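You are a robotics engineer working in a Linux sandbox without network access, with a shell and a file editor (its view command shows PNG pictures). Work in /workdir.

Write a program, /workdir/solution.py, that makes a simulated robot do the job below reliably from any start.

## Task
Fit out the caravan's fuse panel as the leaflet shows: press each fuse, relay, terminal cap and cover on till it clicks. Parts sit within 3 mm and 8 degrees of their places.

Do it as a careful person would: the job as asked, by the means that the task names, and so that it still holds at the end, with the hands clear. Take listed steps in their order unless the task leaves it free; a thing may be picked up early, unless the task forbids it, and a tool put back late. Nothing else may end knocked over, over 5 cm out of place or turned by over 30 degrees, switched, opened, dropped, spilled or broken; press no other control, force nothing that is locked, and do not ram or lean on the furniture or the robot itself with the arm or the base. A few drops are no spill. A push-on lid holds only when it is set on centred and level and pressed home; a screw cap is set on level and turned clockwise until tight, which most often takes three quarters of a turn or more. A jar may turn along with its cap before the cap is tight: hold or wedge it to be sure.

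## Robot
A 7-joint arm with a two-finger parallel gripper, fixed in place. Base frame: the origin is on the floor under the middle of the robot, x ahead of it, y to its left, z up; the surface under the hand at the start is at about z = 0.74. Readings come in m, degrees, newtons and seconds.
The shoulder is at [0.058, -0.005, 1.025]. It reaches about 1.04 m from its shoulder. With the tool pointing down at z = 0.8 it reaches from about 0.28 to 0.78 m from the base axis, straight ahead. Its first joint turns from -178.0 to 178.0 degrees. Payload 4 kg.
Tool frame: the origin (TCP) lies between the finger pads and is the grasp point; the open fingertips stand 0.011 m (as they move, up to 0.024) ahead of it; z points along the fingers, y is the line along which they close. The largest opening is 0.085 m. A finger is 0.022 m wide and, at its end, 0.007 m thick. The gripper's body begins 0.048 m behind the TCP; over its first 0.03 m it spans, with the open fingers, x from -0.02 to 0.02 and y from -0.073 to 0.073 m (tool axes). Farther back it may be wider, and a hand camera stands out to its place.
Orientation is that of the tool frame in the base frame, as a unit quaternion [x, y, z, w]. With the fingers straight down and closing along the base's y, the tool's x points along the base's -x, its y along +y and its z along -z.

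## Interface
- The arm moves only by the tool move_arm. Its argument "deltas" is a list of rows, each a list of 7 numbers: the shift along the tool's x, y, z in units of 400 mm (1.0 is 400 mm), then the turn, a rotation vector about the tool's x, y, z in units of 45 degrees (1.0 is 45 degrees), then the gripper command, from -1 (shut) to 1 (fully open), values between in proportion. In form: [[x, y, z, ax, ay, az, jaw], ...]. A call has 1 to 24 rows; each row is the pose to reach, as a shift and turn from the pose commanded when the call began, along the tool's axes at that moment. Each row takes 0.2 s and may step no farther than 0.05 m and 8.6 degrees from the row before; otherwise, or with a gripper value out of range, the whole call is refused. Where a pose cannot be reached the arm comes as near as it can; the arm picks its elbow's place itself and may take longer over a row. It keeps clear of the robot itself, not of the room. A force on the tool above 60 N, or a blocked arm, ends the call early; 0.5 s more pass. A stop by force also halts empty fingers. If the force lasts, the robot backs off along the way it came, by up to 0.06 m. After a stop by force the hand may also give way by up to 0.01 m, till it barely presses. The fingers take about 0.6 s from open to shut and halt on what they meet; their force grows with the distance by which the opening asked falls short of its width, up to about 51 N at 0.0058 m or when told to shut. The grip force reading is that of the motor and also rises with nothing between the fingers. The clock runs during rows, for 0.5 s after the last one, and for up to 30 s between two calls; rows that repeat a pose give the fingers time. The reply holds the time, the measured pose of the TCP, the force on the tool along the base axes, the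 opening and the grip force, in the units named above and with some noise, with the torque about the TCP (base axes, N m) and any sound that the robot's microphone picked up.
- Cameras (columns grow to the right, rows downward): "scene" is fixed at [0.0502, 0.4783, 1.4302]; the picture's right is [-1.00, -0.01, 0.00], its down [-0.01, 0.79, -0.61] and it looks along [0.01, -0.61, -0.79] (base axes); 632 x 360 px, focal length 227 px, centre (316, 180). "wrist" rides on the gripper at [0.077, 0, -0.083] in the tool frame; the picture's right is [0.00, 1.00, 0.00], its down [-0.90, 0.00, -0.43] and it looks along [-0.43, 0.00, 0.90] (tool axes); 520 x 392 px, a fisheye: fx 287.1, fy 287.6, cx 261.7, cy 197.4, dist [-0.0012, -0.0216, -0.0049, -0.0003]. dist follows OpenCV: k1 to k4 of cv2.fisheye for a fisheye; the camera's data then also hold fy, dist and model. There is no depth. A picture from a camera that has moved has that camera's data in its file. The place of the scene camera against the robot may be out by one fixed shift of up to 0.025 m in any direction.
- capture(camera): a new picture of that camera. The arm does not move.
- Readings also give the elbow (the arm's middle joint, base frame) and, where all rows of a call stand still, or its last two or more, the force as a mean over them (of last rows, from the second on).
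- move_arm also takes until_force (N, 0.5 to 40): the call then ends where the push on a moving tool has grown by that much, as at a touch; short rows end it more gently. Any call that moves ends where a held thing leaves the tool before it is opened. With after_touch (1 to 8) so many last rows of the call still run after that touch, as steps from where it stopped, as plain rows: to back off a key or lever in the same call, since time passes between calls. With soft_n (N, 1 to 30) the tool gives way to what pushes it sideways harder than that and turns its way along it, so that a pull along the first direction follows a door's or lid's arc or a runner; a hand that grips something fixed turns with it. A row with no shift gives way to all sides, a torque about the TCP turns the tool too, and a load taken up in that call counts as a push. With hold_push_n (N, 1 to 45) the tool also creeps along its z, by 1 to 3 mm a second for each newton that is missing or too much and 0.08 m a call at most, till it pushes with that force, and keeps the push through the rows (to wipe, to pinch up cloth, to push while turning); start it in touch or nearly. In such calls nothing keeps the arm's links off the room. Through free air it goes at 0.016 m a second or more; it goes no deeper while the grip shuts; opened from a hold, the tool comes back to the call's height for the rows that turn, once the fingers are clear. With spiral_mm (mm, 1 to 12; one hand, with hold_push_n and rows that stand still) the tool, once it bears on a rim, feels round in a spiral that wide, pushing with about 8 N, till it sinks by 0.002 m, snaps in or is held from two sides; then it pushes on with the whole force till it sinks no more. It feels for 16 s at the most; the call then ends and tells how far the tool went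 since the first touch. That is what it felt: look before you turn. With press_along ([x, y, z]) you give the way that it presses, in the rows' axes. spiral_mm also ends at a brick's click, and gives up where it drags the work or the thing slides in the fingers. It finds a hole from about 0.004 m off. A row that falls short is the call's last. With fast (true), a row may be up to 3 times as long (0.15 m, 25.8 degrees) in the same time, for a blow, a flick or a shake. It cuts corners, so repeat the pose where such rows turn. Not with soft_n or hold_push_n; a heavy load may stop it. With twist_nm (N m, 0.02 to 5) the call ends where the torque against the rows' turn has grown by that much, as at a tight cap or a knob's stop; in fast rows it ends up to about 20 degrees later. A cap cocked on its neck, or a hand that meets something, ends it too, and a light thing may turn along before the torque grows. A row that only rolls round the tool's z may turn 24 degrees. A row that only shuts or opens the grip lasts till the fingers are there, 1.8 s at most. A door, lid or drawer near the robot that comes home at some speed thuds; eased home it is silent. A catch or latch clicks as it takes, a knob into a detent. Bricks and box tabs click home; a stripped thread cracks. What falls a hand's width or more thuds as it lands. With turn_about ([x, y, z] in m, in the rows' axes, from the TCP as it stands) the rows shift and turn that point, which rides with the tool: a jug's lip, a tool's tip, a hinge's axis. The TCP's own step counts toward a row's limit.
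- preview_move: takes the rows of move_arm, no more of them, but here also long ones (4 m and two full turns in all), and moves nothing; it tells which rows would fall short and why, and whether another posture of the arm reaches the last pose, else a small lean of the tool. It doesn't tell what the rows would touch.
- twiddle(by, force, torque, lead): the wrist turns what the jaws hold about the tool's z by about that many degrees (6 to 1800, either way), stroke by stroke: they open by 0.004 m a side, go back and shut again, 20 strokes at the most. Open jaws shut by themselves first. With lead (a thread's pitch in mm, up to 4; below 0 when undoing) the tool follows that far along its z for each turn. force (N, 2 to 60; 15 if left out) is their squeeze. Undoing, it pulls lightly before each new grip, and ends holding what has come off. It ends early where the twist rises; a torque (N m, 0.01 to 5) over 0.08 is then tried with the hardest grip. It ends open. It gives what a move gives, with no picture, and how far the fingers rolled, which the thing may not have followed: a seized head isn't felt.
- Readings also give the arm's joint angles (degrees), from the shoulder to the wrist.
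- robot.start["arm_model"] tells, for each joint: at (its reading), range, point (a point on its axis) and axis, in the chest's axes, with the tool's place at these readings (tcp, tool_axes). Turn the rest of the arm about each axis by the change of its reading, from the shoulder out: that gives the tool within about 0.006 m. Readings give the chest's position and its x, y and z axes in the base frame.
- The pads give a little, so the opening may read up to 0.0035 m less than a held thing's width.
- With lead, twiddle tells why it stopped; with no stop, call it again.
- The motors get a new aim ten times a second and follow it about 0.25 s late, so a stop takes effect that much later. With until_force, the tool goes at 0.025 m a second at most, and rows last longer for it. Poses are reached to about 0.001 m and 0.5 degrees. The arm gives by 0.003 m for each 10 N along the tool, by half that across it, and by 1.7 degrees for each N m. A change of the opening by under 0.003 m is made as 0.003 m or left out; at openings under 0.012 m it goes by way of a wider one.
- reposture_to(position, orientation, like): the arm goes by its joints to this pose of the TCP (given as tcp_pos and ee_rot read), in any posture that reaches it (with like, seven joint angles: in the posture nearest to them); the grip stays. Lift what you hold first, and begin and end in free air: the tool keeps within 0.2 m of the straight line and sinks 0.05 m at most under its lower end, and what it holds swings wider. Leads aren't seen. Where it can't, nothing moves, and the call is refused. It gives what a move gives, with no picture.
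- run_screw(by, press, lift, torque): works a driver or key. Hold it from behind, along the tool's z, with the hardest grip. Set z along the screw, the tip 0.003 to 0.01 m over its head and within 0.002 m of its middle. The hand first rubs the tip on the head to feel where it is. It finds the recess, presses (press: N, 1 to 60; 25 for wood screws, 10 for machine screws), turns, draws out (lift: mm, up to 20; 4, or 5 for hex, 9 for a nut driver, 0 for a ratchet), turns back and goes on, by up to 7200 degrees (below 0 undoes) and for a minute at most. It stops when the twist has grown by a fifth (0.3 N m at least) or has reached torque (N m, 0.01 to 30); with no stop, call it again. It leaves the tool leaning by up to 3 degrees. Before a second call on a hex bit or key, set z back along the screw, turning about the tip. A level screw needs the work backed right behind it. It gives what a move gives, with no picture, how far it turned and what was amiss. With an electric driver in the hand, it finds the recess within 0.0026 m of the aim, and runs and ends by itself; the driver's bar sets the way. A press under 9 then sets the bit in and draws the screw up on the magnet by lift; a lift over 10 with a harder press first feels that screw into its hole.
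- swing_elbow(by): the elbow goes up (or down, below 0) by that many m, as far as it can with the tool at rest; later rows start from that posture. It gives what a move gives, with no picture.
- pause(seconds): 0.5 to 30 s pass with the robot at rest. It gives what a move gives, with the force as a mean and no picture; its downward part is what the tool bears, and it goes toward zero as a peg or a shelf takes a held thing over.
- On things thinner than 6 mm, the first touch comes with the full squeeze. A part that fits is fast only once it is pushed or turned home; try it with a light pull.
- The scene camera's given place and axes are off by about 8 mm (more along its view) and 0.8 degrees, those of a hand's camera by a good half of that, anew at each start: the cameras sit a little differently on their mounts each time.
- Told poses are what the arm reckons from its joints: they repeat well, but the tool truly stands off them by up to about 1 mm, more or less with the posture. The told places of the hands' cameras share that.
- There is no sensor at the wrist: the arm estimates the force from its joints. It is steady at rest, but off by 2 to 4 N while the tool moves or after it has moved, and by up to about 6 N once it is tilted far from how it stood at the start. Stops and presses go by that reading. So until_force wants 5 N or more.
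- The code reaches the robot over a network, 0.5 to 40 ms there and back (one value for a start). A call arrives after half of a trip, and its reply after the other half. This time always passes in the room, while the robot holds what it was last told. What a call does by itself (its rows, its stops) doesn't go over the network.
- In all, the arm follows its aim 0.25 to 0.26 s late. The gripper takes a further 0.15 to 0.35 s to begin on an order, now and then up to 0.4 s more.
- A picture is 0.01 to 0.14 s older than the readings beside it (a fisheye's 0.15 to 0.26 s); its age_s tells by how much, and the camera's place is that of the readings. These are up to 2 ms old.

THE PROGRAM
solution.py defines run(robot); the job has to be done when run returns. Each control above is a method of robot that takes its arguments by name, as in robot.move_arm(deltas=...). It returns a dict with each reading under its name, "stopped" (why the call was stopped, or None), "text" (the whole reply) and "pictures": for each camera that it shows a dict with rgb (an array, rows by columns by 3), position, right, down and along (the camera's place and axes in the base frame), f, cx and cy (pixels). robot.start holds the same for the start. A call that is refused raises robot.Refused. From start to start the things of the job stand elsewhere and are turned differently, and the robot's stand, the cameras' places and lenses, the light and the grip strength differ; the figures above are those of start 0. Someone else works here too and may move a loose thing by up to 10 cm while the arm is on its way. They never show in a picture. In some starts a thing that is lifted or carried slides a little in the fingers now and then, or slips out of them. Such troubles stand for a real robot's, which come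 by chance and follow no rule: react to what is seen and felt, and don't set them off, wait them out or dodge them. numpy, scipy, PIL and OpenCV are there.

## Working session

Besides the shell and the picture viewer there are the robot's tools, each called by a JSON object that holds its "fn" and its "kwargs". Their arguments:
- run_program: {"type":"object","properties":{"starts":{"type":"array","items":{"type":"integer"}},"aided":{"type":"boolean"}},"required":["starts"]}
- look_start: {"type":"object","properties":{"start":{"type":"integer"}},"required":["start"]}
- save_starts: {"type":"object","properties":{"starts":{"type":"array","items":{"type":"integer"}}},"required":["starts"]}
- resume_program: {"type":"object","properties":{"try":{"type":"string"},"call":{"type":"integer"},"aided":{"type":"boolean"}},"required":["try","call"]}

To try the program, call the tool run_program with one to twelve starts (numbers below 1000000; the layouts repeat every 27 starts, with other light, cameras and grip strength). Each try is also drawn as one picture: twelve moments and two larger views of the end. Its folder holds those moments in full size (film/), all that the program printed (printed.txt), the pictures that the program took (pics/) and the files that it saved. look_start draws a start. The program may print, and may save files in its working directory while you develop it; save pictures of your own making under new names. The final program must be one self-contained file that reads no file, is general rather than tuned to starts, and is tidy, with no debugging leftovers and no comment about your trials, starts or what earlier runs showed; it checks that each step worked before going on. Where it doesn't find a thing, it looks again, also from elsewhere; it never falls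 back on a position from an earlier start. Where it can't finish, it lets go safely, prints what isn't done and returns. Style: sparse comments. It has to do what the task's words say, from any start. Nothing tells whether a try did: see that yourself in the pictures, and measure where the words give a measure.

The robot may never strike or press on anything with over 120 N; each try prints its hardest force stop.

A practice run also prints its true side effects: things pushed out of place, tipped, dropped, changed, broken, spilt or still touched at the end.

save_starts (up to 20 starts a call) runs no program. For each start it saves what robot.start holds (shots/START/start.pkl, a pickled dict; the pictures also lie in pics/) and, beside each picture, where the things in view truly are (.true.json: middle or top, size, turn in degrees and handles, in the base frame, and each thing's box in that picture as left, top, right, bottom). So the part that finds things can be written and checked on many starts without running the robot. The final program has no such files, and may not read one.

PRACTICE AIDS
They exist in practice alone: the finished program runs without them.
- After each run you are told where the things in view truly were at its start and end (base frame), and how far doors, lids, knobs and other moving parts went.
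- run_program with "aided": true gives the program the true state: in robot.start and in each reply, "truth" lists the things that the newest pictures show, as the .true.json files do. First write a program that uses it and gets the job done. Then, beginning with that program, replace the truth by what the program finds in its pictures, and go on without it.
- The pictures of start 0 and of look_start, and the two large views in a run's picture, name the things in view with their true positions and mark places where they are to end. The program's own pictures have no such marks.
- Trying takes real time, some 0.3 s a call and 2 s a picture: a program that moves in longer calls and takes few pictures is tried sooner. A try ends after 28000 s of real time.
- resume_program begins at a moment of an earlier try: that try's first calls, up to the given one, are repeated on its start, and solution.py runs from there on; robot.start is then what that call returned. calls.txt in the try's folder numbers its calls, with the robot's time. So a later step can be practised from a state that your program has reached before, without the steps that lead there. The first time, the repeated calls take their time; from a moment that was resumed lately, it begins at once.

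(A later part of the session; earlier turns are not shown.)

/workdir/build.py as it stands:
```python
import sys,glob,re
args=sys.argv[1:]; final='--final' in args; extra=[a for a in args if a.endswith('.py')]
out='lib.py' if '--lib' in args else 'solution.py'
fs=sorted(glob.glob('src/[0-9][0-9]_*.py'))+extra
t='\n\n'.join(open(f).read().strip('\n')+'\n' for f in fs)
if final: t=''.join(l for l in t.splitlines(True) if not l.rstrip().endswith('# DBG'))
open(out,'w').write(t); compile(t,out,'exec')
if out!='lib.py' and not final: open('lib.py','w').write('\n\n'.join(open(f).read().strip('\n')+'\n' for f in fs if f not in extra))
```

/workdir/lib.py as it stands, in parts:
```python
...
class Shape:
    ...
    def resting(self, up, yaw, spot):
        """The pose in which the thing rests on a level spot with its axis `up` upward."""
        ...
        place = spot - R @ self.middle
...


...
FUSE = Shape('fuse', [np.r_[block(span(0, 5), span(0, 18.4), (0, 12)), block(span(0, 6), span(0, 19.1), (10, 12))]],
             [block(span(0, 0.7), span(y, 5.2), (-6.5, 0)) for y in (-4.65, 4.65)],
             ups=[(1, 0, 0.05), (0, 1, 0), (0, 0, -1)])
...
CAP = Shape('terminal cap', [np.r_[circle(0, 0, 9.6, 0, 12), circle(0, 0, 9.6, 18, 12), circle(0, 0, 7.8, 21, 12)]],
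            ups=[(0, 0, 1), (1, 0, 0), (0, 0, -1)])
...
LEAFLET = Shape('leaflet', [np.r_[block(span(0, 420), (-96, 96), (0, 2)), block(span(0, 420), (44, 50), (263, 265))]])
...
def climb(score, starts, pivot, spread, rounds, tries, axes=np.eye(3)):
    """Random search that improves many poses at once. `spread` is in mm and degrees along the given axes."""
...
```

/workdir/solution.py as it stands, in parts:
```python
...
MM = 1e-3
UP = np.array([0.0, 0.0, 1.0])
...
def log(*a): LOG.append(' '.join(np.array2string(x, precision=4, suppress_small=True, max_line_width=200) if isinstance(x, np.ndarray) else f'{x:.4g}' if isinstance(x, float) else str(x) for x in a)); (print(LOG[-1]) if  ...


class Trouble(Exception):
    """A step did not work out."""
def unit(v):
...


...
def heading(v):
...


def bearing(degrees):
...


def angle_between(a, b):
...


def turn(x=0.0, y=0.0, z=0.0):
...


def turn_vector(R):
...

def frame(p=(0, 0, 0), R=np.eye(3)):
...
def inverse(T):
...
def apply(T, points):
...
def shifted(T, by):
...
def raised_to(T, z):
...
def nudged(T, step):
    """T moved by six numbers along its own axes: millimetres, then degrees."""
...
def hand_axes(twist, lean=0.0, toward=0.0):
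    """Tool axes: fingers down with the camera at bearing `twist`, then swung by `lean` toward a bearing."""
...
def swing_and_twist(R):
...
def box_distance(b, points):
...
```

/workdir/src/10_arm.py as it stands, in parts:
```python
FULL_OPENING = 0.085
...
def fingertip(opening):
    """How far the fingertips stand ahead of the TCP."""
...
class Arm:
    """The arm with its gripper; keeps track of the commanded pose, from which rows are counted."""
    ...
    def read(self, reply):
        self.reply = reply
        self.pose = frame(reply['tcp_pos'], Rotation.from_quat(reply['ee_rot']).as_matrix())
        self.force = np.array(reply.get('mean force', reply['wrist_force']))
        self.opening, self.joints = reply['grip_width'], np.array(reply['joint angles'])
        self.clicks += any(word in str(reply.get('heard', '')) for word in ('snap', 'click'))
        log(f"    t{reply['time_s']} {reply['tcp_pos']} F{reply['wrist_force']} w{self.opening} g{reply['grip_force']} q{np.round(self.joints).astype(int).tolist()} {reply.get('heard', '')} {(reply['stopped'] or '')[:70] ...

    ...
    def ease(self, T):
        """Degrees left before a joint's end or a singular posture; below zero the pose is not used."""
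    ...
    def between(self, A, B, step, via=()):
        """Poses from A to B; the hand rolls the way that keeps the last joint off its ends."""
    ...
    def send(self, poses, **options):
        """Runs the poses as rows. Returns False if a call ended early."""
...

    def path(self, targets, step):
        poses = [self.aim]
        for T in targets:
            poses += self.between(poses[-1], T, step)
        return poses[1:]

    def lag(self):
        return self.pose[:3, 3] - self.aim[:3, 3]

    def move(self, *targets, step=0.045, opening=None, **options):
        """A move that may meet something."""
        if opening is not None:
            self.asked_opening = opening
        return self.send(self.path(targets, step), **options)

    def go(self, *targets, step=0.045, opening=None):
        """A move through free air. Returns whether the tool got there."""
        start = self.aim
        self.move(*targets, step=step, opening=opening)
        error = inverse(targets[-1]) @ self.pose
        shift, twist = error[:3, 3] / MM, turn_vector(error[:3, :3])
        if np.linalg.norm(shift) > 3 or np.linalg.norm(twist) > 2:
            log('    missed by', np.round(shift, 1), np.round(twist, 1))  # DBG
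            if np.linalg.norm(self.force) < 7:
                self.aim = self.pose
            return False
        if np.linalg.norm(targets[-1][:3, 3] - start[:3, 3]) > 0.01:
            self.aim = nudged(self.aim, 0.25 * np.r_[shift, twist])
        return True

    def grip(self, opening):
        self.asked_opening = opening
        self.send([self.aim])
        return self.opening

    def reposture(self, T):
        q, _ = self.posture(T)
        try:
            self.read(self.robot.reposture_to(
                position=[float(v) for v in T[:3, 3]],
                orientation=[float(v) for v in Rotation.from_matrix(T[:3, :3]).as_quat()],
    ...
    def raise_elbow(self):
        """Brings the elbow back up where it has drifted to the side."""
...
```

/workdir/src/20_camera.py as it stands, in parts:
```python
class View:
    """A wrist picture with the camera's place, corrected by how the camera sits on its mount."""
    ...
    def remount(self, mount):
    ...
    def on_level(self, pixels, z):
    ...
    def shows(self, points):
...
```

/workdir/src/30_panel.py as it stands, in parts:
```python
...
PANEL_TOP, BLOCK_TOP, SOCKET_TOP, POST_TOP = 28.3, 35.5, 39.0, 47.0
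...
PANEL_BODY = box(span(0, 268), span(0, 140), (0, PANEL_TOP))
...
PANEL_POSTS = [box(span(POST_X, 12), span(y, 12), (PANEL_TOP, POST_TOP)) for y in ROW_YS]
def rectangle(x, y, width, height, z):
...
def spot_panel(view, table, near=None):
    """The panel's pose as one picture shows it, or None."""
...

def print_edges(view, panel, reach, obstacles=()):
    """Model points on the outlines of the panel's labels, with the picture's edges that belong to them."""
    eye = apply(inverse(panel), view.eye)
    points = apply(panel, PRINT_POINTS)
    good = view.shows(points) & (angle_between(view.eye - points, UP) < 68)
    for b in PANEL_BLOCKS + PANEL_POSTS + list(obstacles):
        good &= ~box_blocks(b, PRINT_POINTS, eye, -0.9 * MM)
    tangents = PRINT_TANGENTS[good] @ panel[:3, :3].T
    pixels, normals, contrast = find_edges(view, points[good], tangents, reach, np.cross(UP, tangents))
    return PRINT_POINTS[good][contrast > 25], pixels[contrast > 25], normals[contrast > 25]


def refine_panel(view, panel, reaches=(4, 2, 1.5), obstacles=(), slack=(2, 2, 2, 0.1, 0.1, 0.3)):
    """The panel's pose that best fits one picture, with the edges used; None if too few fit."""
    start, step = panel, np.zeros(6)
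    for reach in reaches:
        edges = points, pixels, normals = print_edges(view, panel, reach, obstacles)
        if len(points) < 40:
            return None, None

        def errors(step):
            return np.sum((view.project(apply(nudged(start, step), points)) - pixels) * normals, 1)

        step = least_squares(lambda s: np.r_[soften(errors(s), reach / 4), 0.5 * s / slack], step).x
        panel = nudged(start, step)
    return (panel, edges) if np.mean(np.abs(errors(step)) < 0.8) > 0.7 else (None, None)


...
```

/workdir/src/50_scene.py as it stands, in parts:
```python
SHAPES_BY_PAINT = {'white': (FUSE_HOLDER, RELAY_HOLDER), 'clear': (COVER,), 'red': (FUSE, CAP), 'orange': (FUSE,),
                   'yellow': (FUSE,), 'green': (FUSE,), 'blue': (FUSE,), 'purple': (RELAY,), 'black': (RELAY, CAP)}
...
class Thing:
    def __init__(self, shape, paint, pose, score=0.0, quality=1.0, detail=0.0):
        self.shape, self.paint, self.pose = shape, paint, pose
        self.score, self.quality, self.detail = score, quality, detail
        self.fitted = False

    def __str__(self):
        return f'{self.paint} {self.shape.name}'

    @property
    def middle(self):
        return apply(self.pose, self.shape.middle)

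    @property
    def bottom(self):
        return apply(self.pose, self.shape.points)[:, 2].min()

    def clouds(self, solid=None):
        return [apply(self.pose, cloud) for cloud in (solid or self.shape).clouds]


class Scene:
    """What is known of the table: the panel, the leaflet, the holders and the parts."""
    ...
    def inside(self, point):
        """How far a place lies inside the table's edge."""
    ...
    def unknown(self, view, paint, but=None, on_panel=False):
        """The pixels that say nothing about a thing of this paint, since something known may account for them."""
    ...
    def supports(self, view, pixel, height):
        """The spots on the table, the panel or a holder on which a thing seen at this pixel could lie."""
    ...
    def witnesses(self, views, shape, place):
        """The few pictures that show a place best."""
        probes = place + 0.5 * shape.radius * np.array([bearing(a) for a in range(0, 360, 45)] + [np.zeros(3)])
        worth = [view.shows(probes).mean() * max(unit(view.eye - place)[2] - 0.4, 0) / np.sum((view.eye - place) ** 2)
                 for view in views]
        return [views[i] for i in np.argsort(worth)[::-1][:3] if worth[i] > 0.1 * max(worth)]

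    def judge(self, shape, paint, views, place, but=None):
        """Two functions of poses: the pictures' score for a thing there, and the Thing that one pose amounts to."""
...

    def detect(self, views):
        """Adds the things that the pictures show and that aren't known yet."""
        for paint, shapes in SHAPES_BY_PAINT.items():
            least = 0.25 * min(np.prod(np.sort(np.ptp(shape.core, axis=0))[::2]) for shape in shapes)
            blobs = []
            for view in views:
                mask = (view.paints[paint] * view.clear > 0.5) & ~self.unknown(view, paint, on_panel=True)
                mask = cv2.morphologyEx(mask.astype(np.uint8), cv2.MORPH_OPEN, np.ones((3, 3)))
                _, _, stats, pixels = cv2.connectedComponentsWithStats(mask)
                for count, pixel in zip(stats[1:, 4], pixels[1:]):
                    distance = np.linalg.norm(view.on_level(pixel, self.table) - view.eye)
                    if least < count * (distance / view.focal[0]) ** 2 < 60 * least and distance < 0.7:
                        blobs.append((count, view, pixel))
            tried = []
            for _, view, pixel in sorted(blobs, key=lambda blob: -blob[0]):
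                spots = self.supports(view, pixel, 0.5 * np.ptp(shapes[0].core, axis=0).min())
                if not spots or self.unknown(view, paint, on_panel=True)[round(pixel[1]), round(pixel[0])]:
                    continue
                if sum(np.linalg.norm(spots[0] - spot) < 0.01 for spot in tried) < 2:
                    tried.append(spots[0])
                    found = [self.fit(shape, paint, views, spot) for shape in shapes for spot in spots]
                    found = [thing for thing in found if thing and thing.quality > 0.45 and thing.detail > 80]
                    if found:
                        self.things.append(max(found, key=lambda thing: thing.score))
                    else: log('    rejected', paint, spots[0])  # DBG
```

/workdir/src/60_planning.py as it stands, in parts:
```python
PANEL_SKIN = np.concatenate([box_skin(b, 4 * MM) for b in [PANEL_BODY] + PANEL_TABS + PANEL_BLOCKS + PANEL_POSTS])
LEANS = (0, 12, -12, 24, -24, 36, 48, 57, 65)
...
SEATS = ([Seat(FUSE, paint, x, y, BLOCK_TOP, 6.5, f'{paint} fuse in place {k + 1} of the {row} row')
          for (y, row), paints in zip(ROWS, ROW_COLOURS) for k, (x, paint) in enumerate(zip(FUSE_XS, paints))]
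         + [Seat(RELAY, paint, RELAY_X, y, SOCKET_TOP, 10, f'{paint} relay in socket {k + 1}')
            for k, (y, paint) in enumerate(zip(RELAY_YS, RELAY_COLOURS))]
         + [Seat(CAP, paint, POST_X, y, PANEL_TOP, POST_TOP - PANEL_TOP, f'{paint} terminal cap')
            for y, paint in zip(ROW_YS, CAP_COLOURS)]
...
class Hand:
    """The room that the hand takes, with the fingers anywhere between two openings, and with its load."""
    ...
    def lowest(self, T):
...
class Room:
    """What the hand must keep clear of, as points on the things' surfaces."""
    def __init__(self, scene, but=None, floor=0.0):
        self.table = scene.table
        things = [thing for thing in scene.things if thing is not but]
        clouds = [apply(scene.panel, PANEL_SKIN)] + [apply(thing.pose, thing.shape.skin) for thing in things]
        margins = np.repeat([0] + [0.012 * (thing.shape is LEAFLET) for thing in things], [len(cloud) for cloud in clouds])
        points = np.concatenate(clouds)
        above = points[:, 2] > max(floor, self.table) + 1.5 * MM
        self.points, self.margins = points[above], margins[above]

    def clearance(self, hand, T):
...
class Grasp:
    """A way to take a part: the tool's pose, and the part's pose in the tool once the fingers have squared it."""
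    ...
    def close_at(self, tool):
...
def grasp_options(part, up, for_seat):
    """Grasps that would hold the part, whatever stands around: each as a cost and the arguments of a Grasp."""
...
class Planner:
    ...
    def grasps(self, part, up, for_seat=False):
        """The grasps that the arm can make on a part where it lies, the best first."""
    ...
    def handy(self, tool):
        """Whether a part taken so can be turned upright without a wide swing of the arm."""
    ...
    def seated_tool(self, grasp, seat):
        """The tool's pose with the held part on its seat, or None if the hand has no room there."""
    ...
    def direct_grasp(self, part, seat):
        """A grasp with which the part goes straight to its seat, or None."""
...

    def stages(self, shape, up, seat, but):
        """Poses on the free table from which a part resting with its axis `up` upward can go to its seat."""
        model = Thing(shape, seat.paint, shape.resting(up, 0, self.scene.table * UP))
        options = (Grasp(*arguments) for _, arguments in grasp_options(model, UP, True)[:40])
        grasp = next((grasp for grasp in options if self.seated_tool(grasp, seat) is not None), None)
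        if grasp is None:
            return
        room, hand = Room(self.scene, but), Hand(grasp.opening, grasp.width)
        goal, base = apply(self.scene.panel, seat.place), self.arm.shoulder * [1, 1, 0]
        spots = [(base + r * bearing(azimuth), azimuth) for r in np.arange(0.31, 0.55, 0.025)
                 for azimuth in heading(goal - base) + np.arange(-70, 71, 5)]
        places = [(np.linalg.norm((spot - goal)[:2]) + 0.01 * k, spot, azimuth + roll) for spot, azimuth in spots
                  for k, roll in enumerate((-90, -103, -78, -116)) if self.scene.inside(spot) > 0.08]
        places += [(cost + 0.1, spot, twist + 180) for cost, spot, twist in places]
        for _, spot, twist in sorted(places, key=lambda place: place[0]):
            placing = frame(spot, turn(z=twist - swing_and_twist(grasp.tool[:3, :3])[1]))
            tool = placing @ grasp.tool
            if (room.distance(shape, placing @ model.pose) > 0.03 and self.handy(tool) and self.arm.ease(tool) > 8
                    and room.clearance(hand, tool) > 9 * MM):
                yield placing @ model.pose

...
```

```bash
cd /workdir && python3 - <<'E'
s=open('src/10_arm.py').read()
a=s.index('    def path('); b=s.index('    def grip(')
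s=s[:a]+'''    def lag(self):
        return self.pose[:3, 3] - self.aim[:3, 3]

    def move(self, target, step=0.04, via=(), opening=None, **options):
        """A move that may meet something."""
        if opening is not None:
            self.asked_opening = opening
        return self.send(self.between(self.aim, target, step, via), **options)

    def go(self, target, step=0.04, via=(), opening=None):
        """A move through free air. Returns whether the tool got there."""
        start = self.aim
        self.move(target, step, via, opening)
        error = inverse(target) @ self.pose
        shift, twist = error[:3, 3] / MM, turn_vector(error[:3, :3])
        if np.linalg.norm(shift) > 3 or np.linalg.norm(twist) > 2:
            log('    missed by', np.round(shift, 1), np.round(twist, 1))  # DBG
            if np.linalg.norm(self.force) < 7:
                self.aim = self.pose
            return False
        if np.linalg.norm(target[:3, 3] - start[:3, 3]) > 0.01:
            self.aim = nudged(self.aim, 0.25 * np.r_[shift, twist])
        return True

    def touch(self, target):
        """Goes slowly toward a pose until the tool meets something. Returns whether it did."""
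        for _ in range(3):
            if self.move(target, 0.004, until_force=6):
                return False
            if 'left the tool' in self.reply['text'] or self.confirm_touch(target):
                return True
        return True

'''+s[b:]
s=s.replace('''        for _ in range(3):
            if self.move(target, 0.004, until_force=6):
                return False
            if 'left the tool' in self.reply['text'] or self.confirm_touch(target):
                return True
        return True
''','''        return not self.move(target, 0.004, until_force=6)
''')
open('src/10_arm.py','w').write(s)

s=open('src/50_scene.py').read()
a=s.index('    def detect(')
s=s[:a]+'''    def refit(self, thing, views):
        """The thing as new pictures show it near its known place."""
        score, verdict = self.judge(thing.shape, thing.paint, views, np.array([*thing.middle[:2], thing.bottom]), thing)
        spread = np.array([1.5, 1.5, 0, 0, 0, min(4, 0.07 / thing.shape.radius)])
        return verdict(climb(score, thing.pose[None], thing.shape.middle, spread, 9, 40)[0][0])

    def loose(self, shape=None, paint=None):
        return [thing for thing in self.things if thing.paint != 'white' and not thing.fitted
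                and shape in (None, thing.shape) and paint in (None, thing.paint)]

    def update(self, views, spot, radius):
        """Takes the things around a spot anew from the pictures."""
        for thing in list(self.things):
            if np.linalg.norm((thing.middle - spot)[:2]) < radius and not thing.fitted and thing.shape is not LEAFLET:
                if (self.refit(thing, views).quality < 0.3 if thing.paint == 'white'
                        else any(view.shows(thing.middle) for view in views)):
                    self.things.remove(thing)
        self.detect(views, spot, radius + 0.025)

    def add(self, new):
        self.things = [thing for thing in self.things if thing.fitted or thing.paint != new.paint
                       or np.linalg.norm(thing.middle - new.middle) > 0.5 * new.shape.radius] + [new]

    def detect(self, views, around=np.zeros(3), radius=np.inf):
        """Adds the things that the pictures show and that aren't known yet."""
        for paint, shapes in SHAPES_BY_PAINT.items():
            least = 0.25 * min(np.prod(np.sort(np.ptp(shape.core, axis=0))[::2]) for shape in shapes)
            blobs = []
            for view in views:
                mask = (view.paints[paint] * view.clear > 0.5) & ~self.unknown(view, paint, on_panel=True)
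                mask = cv2.morphologyEx(mask.astype(np.uint8), cv2.MORPH_OPEN, np.ones((3, 3)))
                _, _, stats, pixels = cv2.connectedComponentsWithStats(mask)
                for count, pixel in zip(stats[1:, 4], pixels[1:]):
                    place = view.on_level(pixel, self.table + 0.01)
                    distance = np.linalg.norm(place - view.eye)
                    if (least < count * (distance / view.focal[0]) ** 2 < 60 * least and distance < 0.7
                            and np.linalg.norm((place - around)[:2]) < radius):
                        blobs.append((count, view, pixel))
            tried = []
            for _, view, pixel in sorted(blobs, key=lambda blob: -blob[0]):
                spots = self.supports(view, pixel, 0.5 * np.ptp(shapes[0].core, axis=0).min())
                if not spots or self.unknown(view, paint, on_panel=True)[round(pixel[1]), round(pixel[0])]:
                    continue
                if sum(np.linalg.norm(spots[0] - spot) < 0.01 for spot in tried) < 2:
                    tried.append(spots[0])
                    found = [self.fit(shape, paint, views, spot) for shape in shapes for spot in spots]
                    found = [thing for thing in found if thing and thing.quality > 0.45 and thing.detail > 80]
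                    if found:
                        self.add(max(found, key=lambda thing: thing.score))
                        log('   seen', self.things[-1].told())  # DBG
                    else: log('    rejected', paint, spots[0])  # DBG
'''
s=s.replace('''    @property
    def middle(self):''','''    def told(self): return f'{self} at {apply(self.pose, self.shape.bounds.mean(0)).round(4)} yaw {heading(-self.pose[:3, 2] if self.shape.blades else self.pose[:3, 0]):.1f} up {self.pose[2, :3].round(2)} q {self.quality:.2f} n {self.detail:.0f}'  # DBG
    @property
    def middle(self):''')
open('src/50_scene.py','w').write(s)

s=open('src/60_planning.py').read()
s=s.replace("0.012 * (thing.shape is LEAFLET)","0.007 * (thing.shape is LEAFLET)")
a=s.index('    def stages(')
s=s[:a]+'''    def placings(self, model, tool, hand, seat, but):
        """Shifts and turns that bring a model part to a free place, where the hand has room in the given pose."""
        room, base = Room(self.scene, but), self.arm.shoulder * [1, 1, 0]
        goal = apply(self.scene.panel, seat.place)
        spots = [(base + r * bearing(azimuth), azimuth) for r in np.arange(0.31, 0.55, 0.025)
                 for azimuth in heading(goal - base) + np.arange(-70, 71, 5)]
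        places = [(np.linalg.norm((spot - goal)[:2]) + 0.01 * k, spot, azimuth + roll) for spot, azimuth in spots
                  for k, roll in enumerate((-90, -103, -78, -116)) if self.scene.inside(spot) > 0.08]
        places += [(cost + 0.1, spot, twist + 180) for cost, spot, twist in places]
        for _, spot, twist in sorted(places, key=lambda place: place[0]):
            placing = frame(spot, turn(z=twist - swing_and_twist(tool[:3, :3])[1]))
            if (room.distance(model.shape, placing @ model.pose) > 0.03 and self.handy(placing @ tool)
                    and self.arm.ease(placing @ tool) > 8 and room.clearance(hand, placing @ tool) > 9 * MM):
                yield placing

    def staging(self, grasps, up, seat, but=None, ready=True):
        """The first of the grasps that can set the part down with its axis `up` upward, with the part's and the
        tool's pose there. If `ready`, the part can then be taken in the way that its seat needs."""
        model = Thing(seat.shape, seat.paint, seat.shape.resting(up, 0, self.scene.table * UP))
        room = Room(self.scene, but)
        if ready:
            options = (Grasp(*arguments) for _, arguments in grasp_options(model, UP, True)[:40])
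            second = next((grasp for grasp in options if self.seated_tool(grasp, seat) is not None), None)
            if second is None:
                return None
            placings = self.placings(model, second.tool, Hand(second.opening, second.width), seat, but)
        for grasp in grasps:
            hand, tool = Hand(grasp.opening, grasp.width), model.pose @ inverse(grasp.held)
            short = self.scene.table - hand.lowest(tool)
            if short > 4 * MM:
                continue
            tool = shifted(tool, max(short, 0) * UP)
            placings, again = itertools.tee(placings if ready else self.placings(model, tool, hand, seat, but))
            for placing in itertools.islice(again, 100):
                if self.arm.ease(placing @ tool) > 5 and room.clearance(hand, placing @ tool) > 6 * MM:
                    return grasp, placing @ model.pose, placing @ tool
        return None

    def plan(self, part, seat):
        """A grasp, with the part's and the tool's pose on a stage if it has to be taken anew; None if there is none."""
        grasp = self.direct_grasp(part, seat)
        if grasp:
            return grasp, None, None
        for up, ready in [(up, ready) for ready in (True, False) for up in part.shape.ups]:
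            found = self.staging(itertools.islice(self.grasps(part, up), 12), up, seat, part, ready)
            if found:
                return found
        return None

    def viewpoints(self, spot, least_height):
        """Two poses from which the camera looks down on a spot."""
        room, hand, azimuth = Room(self.scene), Hand(FULL_OPENING), heading(spot - self.arm.shoulder)
        for height, roll, lean in itertools.product(least_height + np.arange(5) * 0.03, (0, -80, 80), (20, 10, 0, -12, 32, 45)):
            R = hand_axes(azimuth + roll, lean, azimuth)
            eye = spot - height * unit(R @ CAMERA_AXIS - 2 * UP)
            poses = [frame(eye + side * bearing(azimuth + 90) - R @ CAMERA_PLACE, R) for side in (-0.035, 0.035)]
            if all(self.arm.ease(T) > 3 and room.clearance(hand, T) > 0.015 and hand.lowest(T) > self.scene.table + 0.035
                   for T in poses):
                return sorted(poses, key=lambda T: np.linalg.norm(T[:3, 3] - self.arm.pose[:3, 3]))
        raise Trouble('a place cannot be looked at from close by')

    def route(self, target, opening, load=None):
        """A way to a pose over whatever stands between: the raised start, the points passed, the raised target.
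        A load is carried low and round the panel."""
        start, room, hand = self.arm.aim, Room(self.scene), Hand(opening, self.arm.opening, load)
        ring = apply(self.scene.panel, rectangle(0, 0, 380, 250, 0))
        detours = [[]] + [[ring[k]] for k in range(4)] + [[ring[k], ring[(k + way) % 4]] for k in range(4) for way in (1, -1)]
        options = []
        for via in detours:
            line = np.array([start[:3, 3], *via, target[:3, 3]]) * [1, 1, 0]
            middles = np.linspace(line[:-1], line[1:], 40)
            over = box_distance(PANEL_BODY, apply(inverse(self.scene.panel), middles) * [1, 1, 0]) < 0.025
            length = np.linalg.norm(np.diff(line, axis=0), axis=1) @ (1 + 3 * (load is not None) * over.mean(0))
            options += [(length + 2 * lift, via, lift) for lift in (0.03, 0.045, 0.062, 0.08, 0.11, 0.16, 0.22)]
        for margin, least_ease in ((0.011, -3), (0.004, -15)):
            for _, via, lift in sorted(options, key=lambda option: option[0]):
                A, B = (shifted(T, max(self.scene.table + lift - hand.lowest(T), 0) * UP) for T in (start, target))
                via = [[*point[:2], z] for point, z in zip(via, np.linspace(A[2, 3], B[2, 3], len(via) + 2)[1:-1])]
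                if all(self.arm.ease(T) > least_ease and room.clearance(hand, T) > margin
                       and hand.lowest(T) > self.scene.table + margin for T in [A] + self.arm.between(A, B, 0.02, via)):
                    return A, via, B
        raise Trouble('there is no free way')
'''
open('src/60_planning.py','w').write(s)
s=open('src/20_camera.py').read()
s="CAMERA_PLACE, CAMERA_AXIS = np.array([0.077, 0, -0.083]), unit([-0.43, 0, 0.9])\n\n\n"+s
open('src/20_camera.py','w').write(s)
E
cat > src/70_job.py <<'E'
TABLE_HEIGHT = 0.74
HARDEST_PRESS = 50
SEARCH_TURNS = np.array([(0, 0), (2.6, 0), (-3.9, 0), (3.9, 0), (3.9, 1.3), (-3.9, 1.3), (-3.9, -1.3), (3.9, -1.3),
                         (3.9, 2.6), (-3.9, 2.6), (-3.9, -2.6), (3.9, -2.6), (0, 0)])
SEARCH_PATH = np.concatenate([np.linspace(a, b, round(np.linalg.norm(b - a) / 1.3) + 1)[1:]
                              for a, b in zip(SEARCH_TURNS, SEARCH_TURNS[1:])]) @ np.eye(2, 3) * MM


class Slip(Trouble):
    """The held part has left the fingers."""


class Job:
    def __init__(self, robot):
        self.robot, self.arm = robot, Arm(robot)
        self.mount, self.scene, self.planner = np.zeros(6), None, None
        self.grasp, self.lost_at = None, None
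        self.corrections = {}

    def look(self):
        time.sleep(0.3)  # the pictures lag behind the arm
        picture = self.robot.capture(camera='wrist')['pictures']['wrist']
        view = View(picture, self.arm.pose, self.arm.opening, self.mount)
        if self.scene:
            self.scene.paint(view)
        self.shots = getattr(self, 'shots', 0) + 1; log('   picture', self.shots); pickle.dump((picture, self.arm.pose, self.arm.opening, self.mount, self.scene and (self.scene.panel, self.scene.gains, self.scene.edge, [(t.shape.name, t.paint, t.pose, t.fitted) for t in self.scene.things])), open(f'p{self.shots:03d}.pkl', 'wb'))  # DBG
        return view

    @staticmethod
    def overhead(radius, azimuth, z, lean):
        return frame(radius * bearing(azimuth) + z * UP, hand_axes(azimuth, lean, azimuth))

    def find_panel(self):
        first = View(self.robot.start['pictures']['wrist'], self.arm.pose, self.arm.opening, self.mount)
        panel = spot_panel(first, TABLE_HEIGHT)
        azimuth = 0.6 * heading(self.arm.pose[:3, 3]) if panel is None else heading(panel[:3, 3])
        for swing in (0, -25, 25, -50, 50):
            self.arm.reposture(self.overhead(0.48, azimuth + swing, TABLE_HEIGHT + 0.26, 15))
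            view = self.look()
            panel = spot_panel(view, TABLE_HEIGHT)
            if panel is not None:
                return panel, view
        raise Trouble('the panel was not found')

    def survey(self, panel):
        views = []
        for k, swing in enumerate((44, 22, 0, -22, -44)):
            for radius, height, lean in ((0.38, 0.22, 10), (0.64, 0.23, 28))[::-1 if k % 2 else 1]:
                pose = self.overhead(radius, heading(panel[:3, 3]) + swing, panel[2, 3] + height, lean)
                if self.scene:
                    self.travel(pose, FULL_OPENING)
                else:
                    self.arm.go(pose)
                views.append(self.look())
        return views

    def get_bearings(self):
        """Finds the panel, calibrates the camera on its labels and takes stock of the table."""
        panel, view = self.find_panel()
        views = [view]
        for twist, lean, distance in ((90, 25, 0.23), (0, -25, 0.21), (0, 10, 0.22), (180, 10, 0.22)):
            twist += heading(panel[:3, 0])
            R = hand_axes(twist, lean, twist)
            eye = apply(panel, PANEL_TOP * MM * UP) - distance * R @ turn(y=-14) @ UP
            self.arm.go(frame(eye - R @ CAMERA_PLACE, R))
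            views.append(self.look())
        rough = [spot_panel(view, panel[2, 3], panel) for view in views]
        panel = self.calibrate(views, [pose if pose is None else refine_panel(view, pose, (7, 4, 2, 1.5), (9, 9, 9, 0.5, 0.5, 1))
                                       for view, pose in zip(views, rough)], panel)
        views += self.survey(panel)
        panel = self.calibrate(views, [refine_panel(view, panel) for view in views], panel)
        log('panel', panel[:3, 3], heading(panel[:3, 0]))  # DBG
        self.scene = Scene(panel, views)
        self.scene.detect(views)
        self.planner = Planner(self.arm, self.scene)

    def calibrate(self, views, edges, panel):
        usable = [(view, found) for view, found in zip(views, edges) if found is not None]
        if len(usable) < 2:
            raise Trouble("the panel's labels could not be made out")
        self.mount, panel = calibrate(*zip(*usable), panel, self.mount)
        for view in views:
            view.remount(self.mount)
        return panel

    def check_hold(self):
        if self.grasp and (self.arm.opening < self.grasp.width - 3 * MM or self.arm.reply['grip_force'] < 5):
            self.lost_at = apply(self.arm.pose @ self.grasp.held, self.grasp.shape.middle)
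            self.grasp = None
            raise Slip('the part slipped out of the fingers')

    def travel(self, target, opening=None):
        load = self.grasp.load if self.grasp else None
        width = self.grasp.width if self.grasp else self.arm.asked_opening if opening is None else opening
        A, via, B = self.planner.route(target, width, load)
        step = 0.03 if self.grasp else 0.04
        legs = [(A, (), None)] * bool(A[2, 3] > self.arm.aim[2, 3] + MM) + [(B, via, opening)]
        for pose, points, jaws in legs + [(target, (), None)] * bool(B[2, 3] > target[2, 3]):
            for _ in range(2):
                arrived = self.arm.go(pose, step, points, jaws)
                self.check_hold()
                if arrived or np.linalg.norm(self.arm.pose[:3, 3] - pose[:3, 3]) > 0.02:
                    break
                points = ()
            if not arrived:
                raise Trouble('the arm did not get through')

    def touch(self, pose, beyond=3 * MM):
        """Lowers the tool till it meets something. Returns how far above the pose it then stands."""
        self.arm.touch(shifted(pose, -beyond * UP))
        self.check_hold()
        return self.arm.pose[2, 3] - pose[2, 3]

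    def rise(self, by):
        self.arm.go(shifted(self.arm.aim, by * UP), 0.015)
        self.check_hold()

    def let_go(self, opening, rise):
        if np.linalg.norm(self.arm.lag()) > 1.5 * MM:
            self.arm.move(self.arm.pose)
        self.grasp = None
        self.arm.grip(opening)
        self.rise(rise)

    def inspect(self, spot, radius=0.06, height=0.16):
        spot = np.array([*spot[:2], self.scene.table])
        views = []
        for pose in self.planner.viewpoints(spot, height):
            self.travel(pose, FULL_OPENING)
            self.arm.raise_elbow()
            views.append(self.look())
        self.scene.update(views, spot, radius)

    def find(self, seat, missing):
        """A part for this seat, seen from close by. `missing` is how many of its kind are still to be fitted."""
        def candidates():
            return self.scene.loose(seat.shape, seat.paint)

        surveys = 0
        for _ in range(8):
            if self.lost_at is not None:
                spot, self.lost_at = self.lost_at, None
                for radius, height in ((0.07, 0.16), (0.17, 0.26)):
                    if len(candidates()) < missing:
                        self.inspect(spot, radius, height)
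            if not candidates() or (len(candidates()) < missing and not surveys):
                if surveys == 2:
                    break
                surveys += 1
                self.scene.update(self.survey(self.scene.panel), self.scene.panel[:3, 3], 1.0)
            if candidates():
                goal = apply(self.scene.panel, seat.place)
                part = min(candidates(), key=lambda thing: np.linalg.norm(thing.middle - goal) - 5 * thing.bottom)
                self.inspect(part.middle)
                found = [thing for thing in candidates() if np.linalg.norm((thing.middle - part.middle)[:2]) < 0.04]
                if found:
                    return min(found, key=lambda thing: np.linalg.norm(thing.middle - part.middle))
                self.lost_at = part.middle
        return None

    def hover(self, grasp):
        self.travel(shifted(grasp.tool, 0.05 * UP), grasp.opening)

    def pick(self, part, seat):
        """Takes the part. Returns the part's and the tool's pose on a stage, or None twice if it can go to its seat."""
        plan = self.planner.plan(part, seat)
        if plan is None:
            raise Trouble('the fingers have no room beside it')
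        self.hover(plan[0])
        seen = self.scene.refit(part, [self.look()])
        log('   refit', seen.told(), 'moved', (seen.middle - part.middle) / MM)  # DBG
        if seen.quality < 0.4 or np.linalg.norm(seen.middle - part.middle) > 0.008:
            raise Trouble('it does not lie where it was expected')
        if seen.quality > 0.4:
            part.pose = seen.pose
            plan = self.planner.plan(part, seat) or plan
        grasp, stage, put = plan
        log('  grasp', 'direct' if stage is None else 'to stage', f'cost {grasp.cost:.1f} axis {grasp.axis} lean {angle_between(grasp.tool[:3, 2], -UP):.0f} roll {self.arm.roll(grasp.tool):.0f}', grasp.tool[:3, 3], grasp.opening, grasp.feel)  # DBG
        self.planner.failed.append(grasp.tool)
        if np.abs(shifted(grasp.tool, 0.05 * UP) - self.arm.aim).max() > 0.03 or grasp.opening != self.arm.asked_opening:
            self.hover(grasp)
        self.arm.go(shifted(grasp.tool, (np.ptp(apply(part.pose, part.shape.points)[:, 2]) + 0.006) * UP))
        height = self.touch(grasp.tool, 3 * MM * grasp.feel)
        log('   height at grasp', height / MM)  # DBG
        if height > 2.5 * MM:
            raise Trouble('a finger came down on something')
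        grasp.close_at(raised_to(self.arm.pose, grasp.tool[2, 3]) if grasp.feel else self.arm.pose)
        width = self.arm.grip(0 if part.shape.blades else grasp.width - 4.5 * MM)
        if abs(width - grasp.width) > 2.5 * MM or self.arm.reply['grip_force'] < 8:
            self.let_go(max(width, grasp.width) + 8 * MM, 0.03)
            raise Trouble('the fingers did not close on it squarely')
        self.planner.failed.pop()
        self.scene.things.remove(part)
        self.grasp = grasp
        return stage, put

    def set_down(self, seat, stage, put):
        self.travel(shifted(put, 0.012 * UP))
        height = self.touch(put)
        log('   set down at height', height / MM)  # DBG
        part = Thing(seat.shape, seat.paint, stage)
        self.scene.things.append(part)
        self.let_go(self.grasp.opening, 0.03)
        return part

    def put_back(self, seat):
        """Sets the held part down on the free table."""
        for up, ready in [(up, ready) for ready in (True, False) for up in seat.shape.ups]:
            upward = self.grasp.held[:3, :3] @ up
            if abs(upward[1]) < 0.2 and -29 < np.degrees(np.arctan2(upward[0], -upward[2])) < 69:
                found = self.planner.staging([self.grasp], up, seat, ready=ready)
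                if found:
                    return self.set_down(seat, *found[1:])
        raise Trouble('there is no place to set it down')

    def feel_for_socket(self, home):
        """Slides the part over the socket under a light push till it is held from the side. Returns whether it is."""
        pressed = raised_to(home, self.arm.pose[2, 3] - 1.8 * MM)
        self.arm.move(pressed)
        for offset in SEARCH_PATH @ self.scene.panel[:3, :3].T:
            self.arm.move(shifted(pressed, offset))
            self.check_hold()
            log('     slide', (offset @ self.scene.panel[:3, :3] / MM).round(1), ((self.arm.pose - home)[:3, 3] @ self.scene.panel[:3, :3] / MM).round(1))  # DBG
            if np.linalg.norm(self.arm.lag()[:2]) > 2.4 * MM:
                return True
        return False

    def press(self, home, down_to):
        """Pushes straight down, a little harder each time, till it clicks or the tool is that near to `home`."""
        clicks, rest, z = self.arm.clicks, self.arm.force[2], self.arm.pose[2, 3]
        for _ in range(22):
            z -= 2.5 * MM
            self.arm.move(raised_to(home, z))
            self.check_hold()
            log('     press', ((self.arm.pose - home)[:3, 3] @ self.scene.panel[:3, :3] / MM).round(1), self.arm.force)  # DBG
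            if self.arm.clicks > clicks or self.arm.pose[2, 3] < home[2, 3] + down_to:
                break
            if self.arm.force[2] - min(rest, 2) > HARDEST_PRESS or self.arm.reply['stopped']:
                break
        height = self.arm.pose[2, 3] - home[2, 3]
        self.arm.move(raised_to(home, self.arm.pose[2, 3]), 0.008)
        return height

    def insert(self, seat):
        """Pushes the held part into its socket and lets go. Returns how far above its seat it then stands."""
        nominal = self.planner.seated_tool(self.grasp, seat)
        if nominal is None:
            raise Trouble('the hand has no room at the seat')
        known = self.corrections.setdefault((seat.shape.blades is None, self.grasp.axis), [])
        home = shifted(nominal, np.median(known[-3:], axis=0) if known else 0)
        self.travel(shifted(home, (seat.mouth + 0.012) * UP))
        height = self.touch(home, 0)
        log('   touched', (height - seat.mouth) / MM, 'over the mouth', ((self.arm.pose - nominal)[:3, 3] @ self.scene.panel[:3, :3] / MM).round(1))  # DBG
        if height > seat.mouth + 3 * MM:
            raise Trouble('it met the panel too early')
        if (seat.shape.blades or height > seat.mouth - 2 * MM) and not self.feel_for_socket(home):
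            raise Trouble('its socket was not felt')
        home = shifted(home, (self.arm.pose - home)[:3, 3] * [1, 1, 0] + 0.1 * self.arm.lag() * [1, 1, 0])
        height = self.press(home, 3 * MM if seat.shape is FUSE else -2 * MM)
        if height > seat.mouth - 2 * MM:
            raise Trouble('it did not go into its socket')
        if seat.shape.blades:
            known.append((home - nominal)[:3, 3])
        self.let_go(self.grasp.width + 8 * MM, seat.shape.core[1, 2] + 0.012)
        return height

    def press_home(self, seat):
        """Presses on the part's top with shut fingers. Returns how far above its seat it then stands."""
        top = apply(self.scene.panel, seat.place + seat.shape.core[1, 2] * UP)
        home = frame(top + fingertip(0) * UP, hand_axes(heading(self.scene.panel[:3, 0])))
        self.travel(shifted(home, (seat.mouth + 0.008 if seat.shape is not CAP else 0.015) * UP), 0)
        height = self.touch(home)
        log('   top felt', height / MM)  # DBG
        height = self.press(home, -2 * MM)
        self.rise(0.02)
        return height

    def fit(self, seat, missing):
        part = None
        for _ in range(14):
            try:
                if self.grasp:
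                    part = self.put_back(seat)
                part = part or self.find(seat, missing)
                if part is None:
                    return False
                stage, put = self.pick(part, seat)
                if stage is not None:
                    part = self.set_down(seat, stage, put)
                    continue
                clicks = self.arm.clicks
                height = self.insert(seat)
                part = Thing(seat.shape, seat.paint, self.scene.panel @ frame(seat.place + max(height, 0) * UP))
                self.scene.things.append(part)
                if self.arm.clicks == clicks:
                    height = self.press_home(seat)
                log('  END', seat.name, 'height', height / MM, 'clicks', self.arm.clicks - clicks)  # DBG
                if self.arm.clicks > clicks or abs(height) < 0.7 * MM:
                    part.pose, part.fitted = self.scene.panel @ frame(seat.place), True
                    return True
                raise Trouble('it did not click')
            except Trouble as trouble:
                print(f'{seat.name}: {trouble}')
                log('  TROUBLE', seat.name, trouble)  # DBG
                part = None
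                self.back_off()
        return False

    def back_off(self):
        if np.linalg.norm(self.arm.lag()) > 1.5 * MM:
            self.arm.move(self.arm.pose)
        try:
            self.rise(0.025)
        except Slip:
            pass

    def run(self):
        """Returns the seats that are still empty."""
        self.get_bearings()
        for k, seat in enumerate(SEATS):
            log('SEAT', seat.name, self.arm.reply['time_s'])  # DBG
            missing = sum((other.shape, other.paint) == (seat.shape, seat.paint) for other in SEATS[k:])
            if not self.fit(seat, missing):
                return SEATS[k:]
        return []


def run(robot):
    job = Job(robot)
    left = job.run()
    job.back_off()
    print('Not done: ' + '; '.join(seat.name for seat in left) if left else 'Every part has clicked home.')
E
python3 - <<'E'
s=open('/workdir/src/30_panel.py').read()
s=s.replace('''def refine_panel(view, panel, reaches=(4, 2, 1.5), obstacles=(), slack=(2, 2, 2, 0.1, 0.1, 0.3)):
    """The panel's pose that best fits one picture, with the edges used; None if too few fit."""''','''def refine_panel(view, panel, reaches=(4, 2, 1.5), slack=(2, 2, 2, 0.1, 0.1, 0.3)):
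    """The label edges that one picture shows once the panel's pose is fitted to it; None if too few fit."""''')
s=s.replace("print_edges(view, panel, reach, obstacles)\n        if len(points) < 40:\n            return None, None","print_edges(view, panel, reach)\n        if len(points) < 40:\n            return None")
s=s.replace("return (panel, edges) if np.mean(np.abs(errors(step)) < 0.8) > 0.7 else (None, None)","return edges if np.mean(np.abs(errors(step)) < 0.8) > 0.7 else None")
s=s.replace("def print_edges(view, panel, reach, obstacles=()):","def print_edges(view, panel, reach):").replace("PANEL_BLOCKS + PANEL_POSTS + list(obstacles)","PANEL_BLOCKS + PANEL_POSTS")
open('/workdir/src/30_panel.py','w').write(s)
E
cat > x4.py <<'E'
SEATS[:] = [SEATS[i] for i in (0, 1, 10, 13, 15)]
E
python3 build.py x4.py && python3 -m pyflakes solution.py 2>/dev/null; df -h /workdir | tail -1
```

```text
/dev/vda        252G  1.9G   80G   3% /
```

{"fn": "run_program", "kwargs": {"starts": [0,29,36]}}

```text
start 0: the program ran to its end; ended at 691 s after 521 calls; force stops 0; side effects: fus cover2 is still touched; picture: runs/017_start0/film.png
truly, at the start (base frame, m): red fuse middle [0.688, -0.188, 0.743], turned -164.0 degrees; orange fuse middle [0.693, 0.157, 0.743], turned -31.0 degrees; blue fuse middle [0.599, 0.294, 0.743], turned -170.0 degrees; red fuse middle [0.653, 0.106, 0.743], turned -177.0 degrees; yellow fuse middle [0.745, -0.314, 0.743], turned -52.0 degrees; blue fuse middle [0.557, -0.43, 0.743], turned 55.0 degrees; green fuse middle [0.495, 0.427, 0.743], turned 151.0 degrees; orange fuse middle [0.661, -0.479, 0.743], turned -16.0 degrees; yellow fuse middle [0.427, 0.044, 0.743], turned -107.0 degrees; red fuse middle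 [0.466, -0.292, 0.743], turned 98.0 degrees; black relay middle [0.581, -0.173, 0.748], turned 75.0 degrees; purple relay middle [0.667, -0.235, 0.748], turned 174.0 degrees; black relay middle [0.632, -0.152, 0.748], turned -103.0 degrees; red terminal cap middle [0.676, -0.128, 0.751], turned 165.0 degrees; black terminal cap middle [0.718, -0.451, 0.751], turned 107.0 degrees; fuse cover middle [0.666, -0.016, 0.752], turned 78.0 degrees
truly, at the end (base frame, m): red fuse middle [0.688, -0.188, 0.743], turned -164.0 degrees; orange fuse middle [0.58, 0.082, 0.778], turned -90.0 degrees; blue fuse middle [0.599, 0.294, 0.743], turned -170.0 degrees; red fuse middle [0.581, 0.108, 0.779], turned -90.0 degrees; yellow fuse middle [0.745, -0.314, 0.743], turned -52.0 degrees; green fuse middle [0.495, 0.427, 0.743], turned 151.0 degrees; yellow fuse middle [0.427, 0.044, 0.743], turned -107.0 degrees; red fuse middle [0.466, -0.292, 0.743], turned 98.0 degrees; black relay middle [0.581, -0.173, 0.748], turned 75.0 degrees; purple relay middle [0.667, -0.235, 0.748], turned 174.0 degrees; black relay middle [0.594, -0.052, 0.787], turned -90.0 degrees; red terminal cap middle [0.58, -0.108, 0.779], turned -138.0 degrees; fuse cover middle [0.58, 0.046, 0.784], turned 90.0 degrees; fuse cover middle [0.582, 0.056, 0.86], turned -90.0 degrees; fuse panel leaflet middle [0.85, 0.01, 0.873], turned -95.0 degrees; fuse holder middle [0.525, 0.285, 0.746], turned -90.0 degrees
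red fuse in place 1 of the back row: a finger came down on something
cover of the back row: the fingers did not close on it squarely
cover of the back row: the fingers did not close on it squarely
cover of the back row: the fingers did not close on it squarely
cover of the back row: it did not click
cover of the back row: the fingers did not close on it squarely
cover of the back row: the fingers did not close on it squarely
cover of the back row: the fingers did not close on it squarely
cover of the back row: the fingers did not close on it squarely
cover of the back row: the fingers did not close on it squarely
cover of the back row: the fingers did not close on it squarely
cover of the back row: the fingers did not close on it squarely
cover of the back row: the fingers did not close on it squarely
cover of the back row: the fingers did not close on it squarely
cover of the back row: the arm did not get through
Not done: cover of the back row

start 29: the program ran to its end; ended at 590 s after 475 calls; force stops 0; side effects: fus cover2 is still touched; picture: runs/017_start29/film.png
truly, at the start (base frame, m): red fuse middle [0.282, -0.379, 0.743], turned 42.0 degrees; orange fuse middle [0.684, -0.294, 0.743], turned -6.0 degrees; blue fuse middle [0.642, -0.08, 0.743], turned 91.0 degrees; red fuse middle [0.58, -0.208, 0.743], turned -7.0 degrees; yellow fuse middle [0.375, -0.332, 0.743], turned 112.0 degrees; blue fuse middle [0.43, -0.528, 0.743], turned 140.0 degrees; green fuse middle [0.746, -0.037, 0.743], turned 101.0 degrees; orange fuse middle [0.317, -0.424, 0.743], turned 127.0 degrees; yellow fuse middle [0.601, -0.408, 0.743], turned -47.0 degrees; red fuse middle [0.403, -0.278, 0.743], turned -58.0 degrees; black relay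 middle [0.224, -0.441, 0.748], turned 12.0 degrees; purple relay middle [0.438, -0.677, 0.748], turned 91.0 degrees; black relay middle [0.345, -0.709, 0.748], turned 82.0 degrees; red terminal cap middle [0.259, -0.65, 0.751], turned -12.0 degrees; black terminal cap middle [0.117, -0.603, 0.751], turned 169.0 degrees; fuse cover middle [0.722, -0.193, 0.752], turned -152.0 degrees
truly, at the end (base frame, m): red fuse middle [0.282, -0.379, 0.743], turned 42.0 degrees; orange fuse middle [0.575, -0.317, 0.779], turned -135.0 degrees; red fuse middle [0.593, -0.299, 0.779], turned -135.0 degrees; yellow fuse middle [0.375, -0.332, 0.743], turned 112.0 degrees; blue fuse middle [0.43, -0.528, 0.743], turned 140.0 degrees; green fuse middle [0.746, -0.037, 0.743], turned 101.0 degrees; orange fuse middle [0.317, -0.424, 0.743], turned 127.0 degrees; yellow fuse middle [0.601, -0.408, 0.743], turned -47.0 degrees; red fuse middle [0.403, -0.278, 0.743], turned -58.0 degrees; black relay middle [0.49, -0.422, 0.787], turned -135.0 degrees; purple relay middle [0.438, -0.677, 0.748], turned 91.0 degrees; black relay middle [0.345, -0.709, 0.748], turned 82.0 degrees; red terminal cap middle [0.44, -0.451, 0.779], turned -1.0 degrees; black terminal cap middle [0.117, -0.603, 0.751], turned 169.0 degrees; fuse cover middle [0.556, -0.335, 0.781], turned -135.0 degrees; fuse cover middle [0.557, -0.335, 0.856], turned -135.0 degrees
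cover of the back row: it did not click
cover of the back row: the arm did not get through
cover of the back row: the arm did not get through
cover of the back row: the arm did not get through
cover of the back row: the arm did not get through
cover of the back row: the arm did not get through
cover of the back row: the arm did not get through
cover of the back row: the arm did not get through
cover of the back row: the arm did not get through
cover of the back row: the arm did not get through
cover of the back row: the arm did not get through
cover of the back row: the arm did not get through
cover of the back row: the arm did not get through
Not done: cover of the back row

start 36: the program ran to its end; ended at 778 s after 637 calls; force stops 2, the hardest at 80 N; side effects: none; picture: runs/017_start36/film.png
truly, at the start (base frame, m): red fuse middle [0.481, -0.109, 0.743], turned 5.0 degrees; orange fuse middle [0.385, 0.286, 0.743], turned -162.0 degrees; blue fuse middle [0.682, 0.208, 0.743], turned -107.0 degrees; red fuse middle [0.616, 0.348, 0.743], turned 31.0 degrees; yellow fuse middle [0.416, -0.248, 0.743], turned 153.0 degrees; blue fuse middle [0.443, 0.157, 0.743], turned -84.0 degrees; green fuse middle [0.684, 0.517, 0.743], turned -135.0 degrees; orange fuse middle [0.613, -0.35, 0.743], turned 38.0 degrees; yellow fuse middle [0.695, 0.154, 0.743], turned -54.0 degrees; red fuse middle [0.546, -0.02, 0.743], turned -76.0 degrees; black relay middle [0.421, 0.117, 0.748], turned 12.0 degrees; purple relay middle [0.664, -0.025, 0.748], turned -39.0 degrees; black relay middle [0.799, -0.312, 0.748], turned 46.0 degrees; red terminal cap middle [0.593, -0.309, 0.751], turned -177.0 degrees; black terminal cap middle [0.439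, 0.003, 0.751], turned 33.0 degrees; fuse cover middle [0.587, 0.462, 0.752], turned 85.0 degrees
truly, at the end (base frame, m): orange fuse middle [0.58, 0.232, 0.778], turned -90.0 degrees; blue fuse middle [0.682, 0.208, 0.743], turned -107.0 degrees; red fuse middle [0.58, 0.258, 0.778], turned 90.0 degrees; blue fuse middle [0.443, 0.157, 0.743], turned -84.0 degrees; green fuse middle [0.684, 0.517, 0.743], turned -135.0 degrees; yellow fuse middle [0.695, 0.154, 0.743], turned -54.0 degrees; red fuse middle [0.546, -0.02, 0.743], turned -76.0 degrees; black relay middle [0.594, 0.098, 0.787], turned -90.0 degrees; purple relay middle [0.664, -0.025, 0.748], turned -39.0 degrees; black relay middle [0.799, -0.312, 0.748], turned 46.0 degrees; red terminal cap middle [0.58, 0.042, 0.779], turned -168.0 degrees; black terminal cap middle [0.439, 0.003, 0.751], turned 33.0 degrees; fuse cover middle [0.58, 0.206, 0.781], turned 90.0 degrees; fuse cover middle [0.551, 0.231, 0.783], turned -90.0 degrees; fuse panel leaflet middle [0.844, 0.181, 0.873], turned -93.0 degrees; fuse holder middle [0.525, 0.435, 0.746], turned -90.0 degrees
red fuse in place 1 of the back row: it did not click
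red fuse in place 1 of the back row: it did not click
cover of the back row: it did not click
cover of the back row: the arm did not get through
cover of the back row: the arm did not get through
cover of the back row: the arm did not get through
cover of the back row: it met the panel too early
cover of the back row: it met the panel too early
cover of the back row: the arm did not get through
cover of the back row: the arm did not get through
cover of the back row: the arm did not get through
cover of the back row: the arm did not get through
cover of the back row: it met the panel too early
Every part has clicked home.
```

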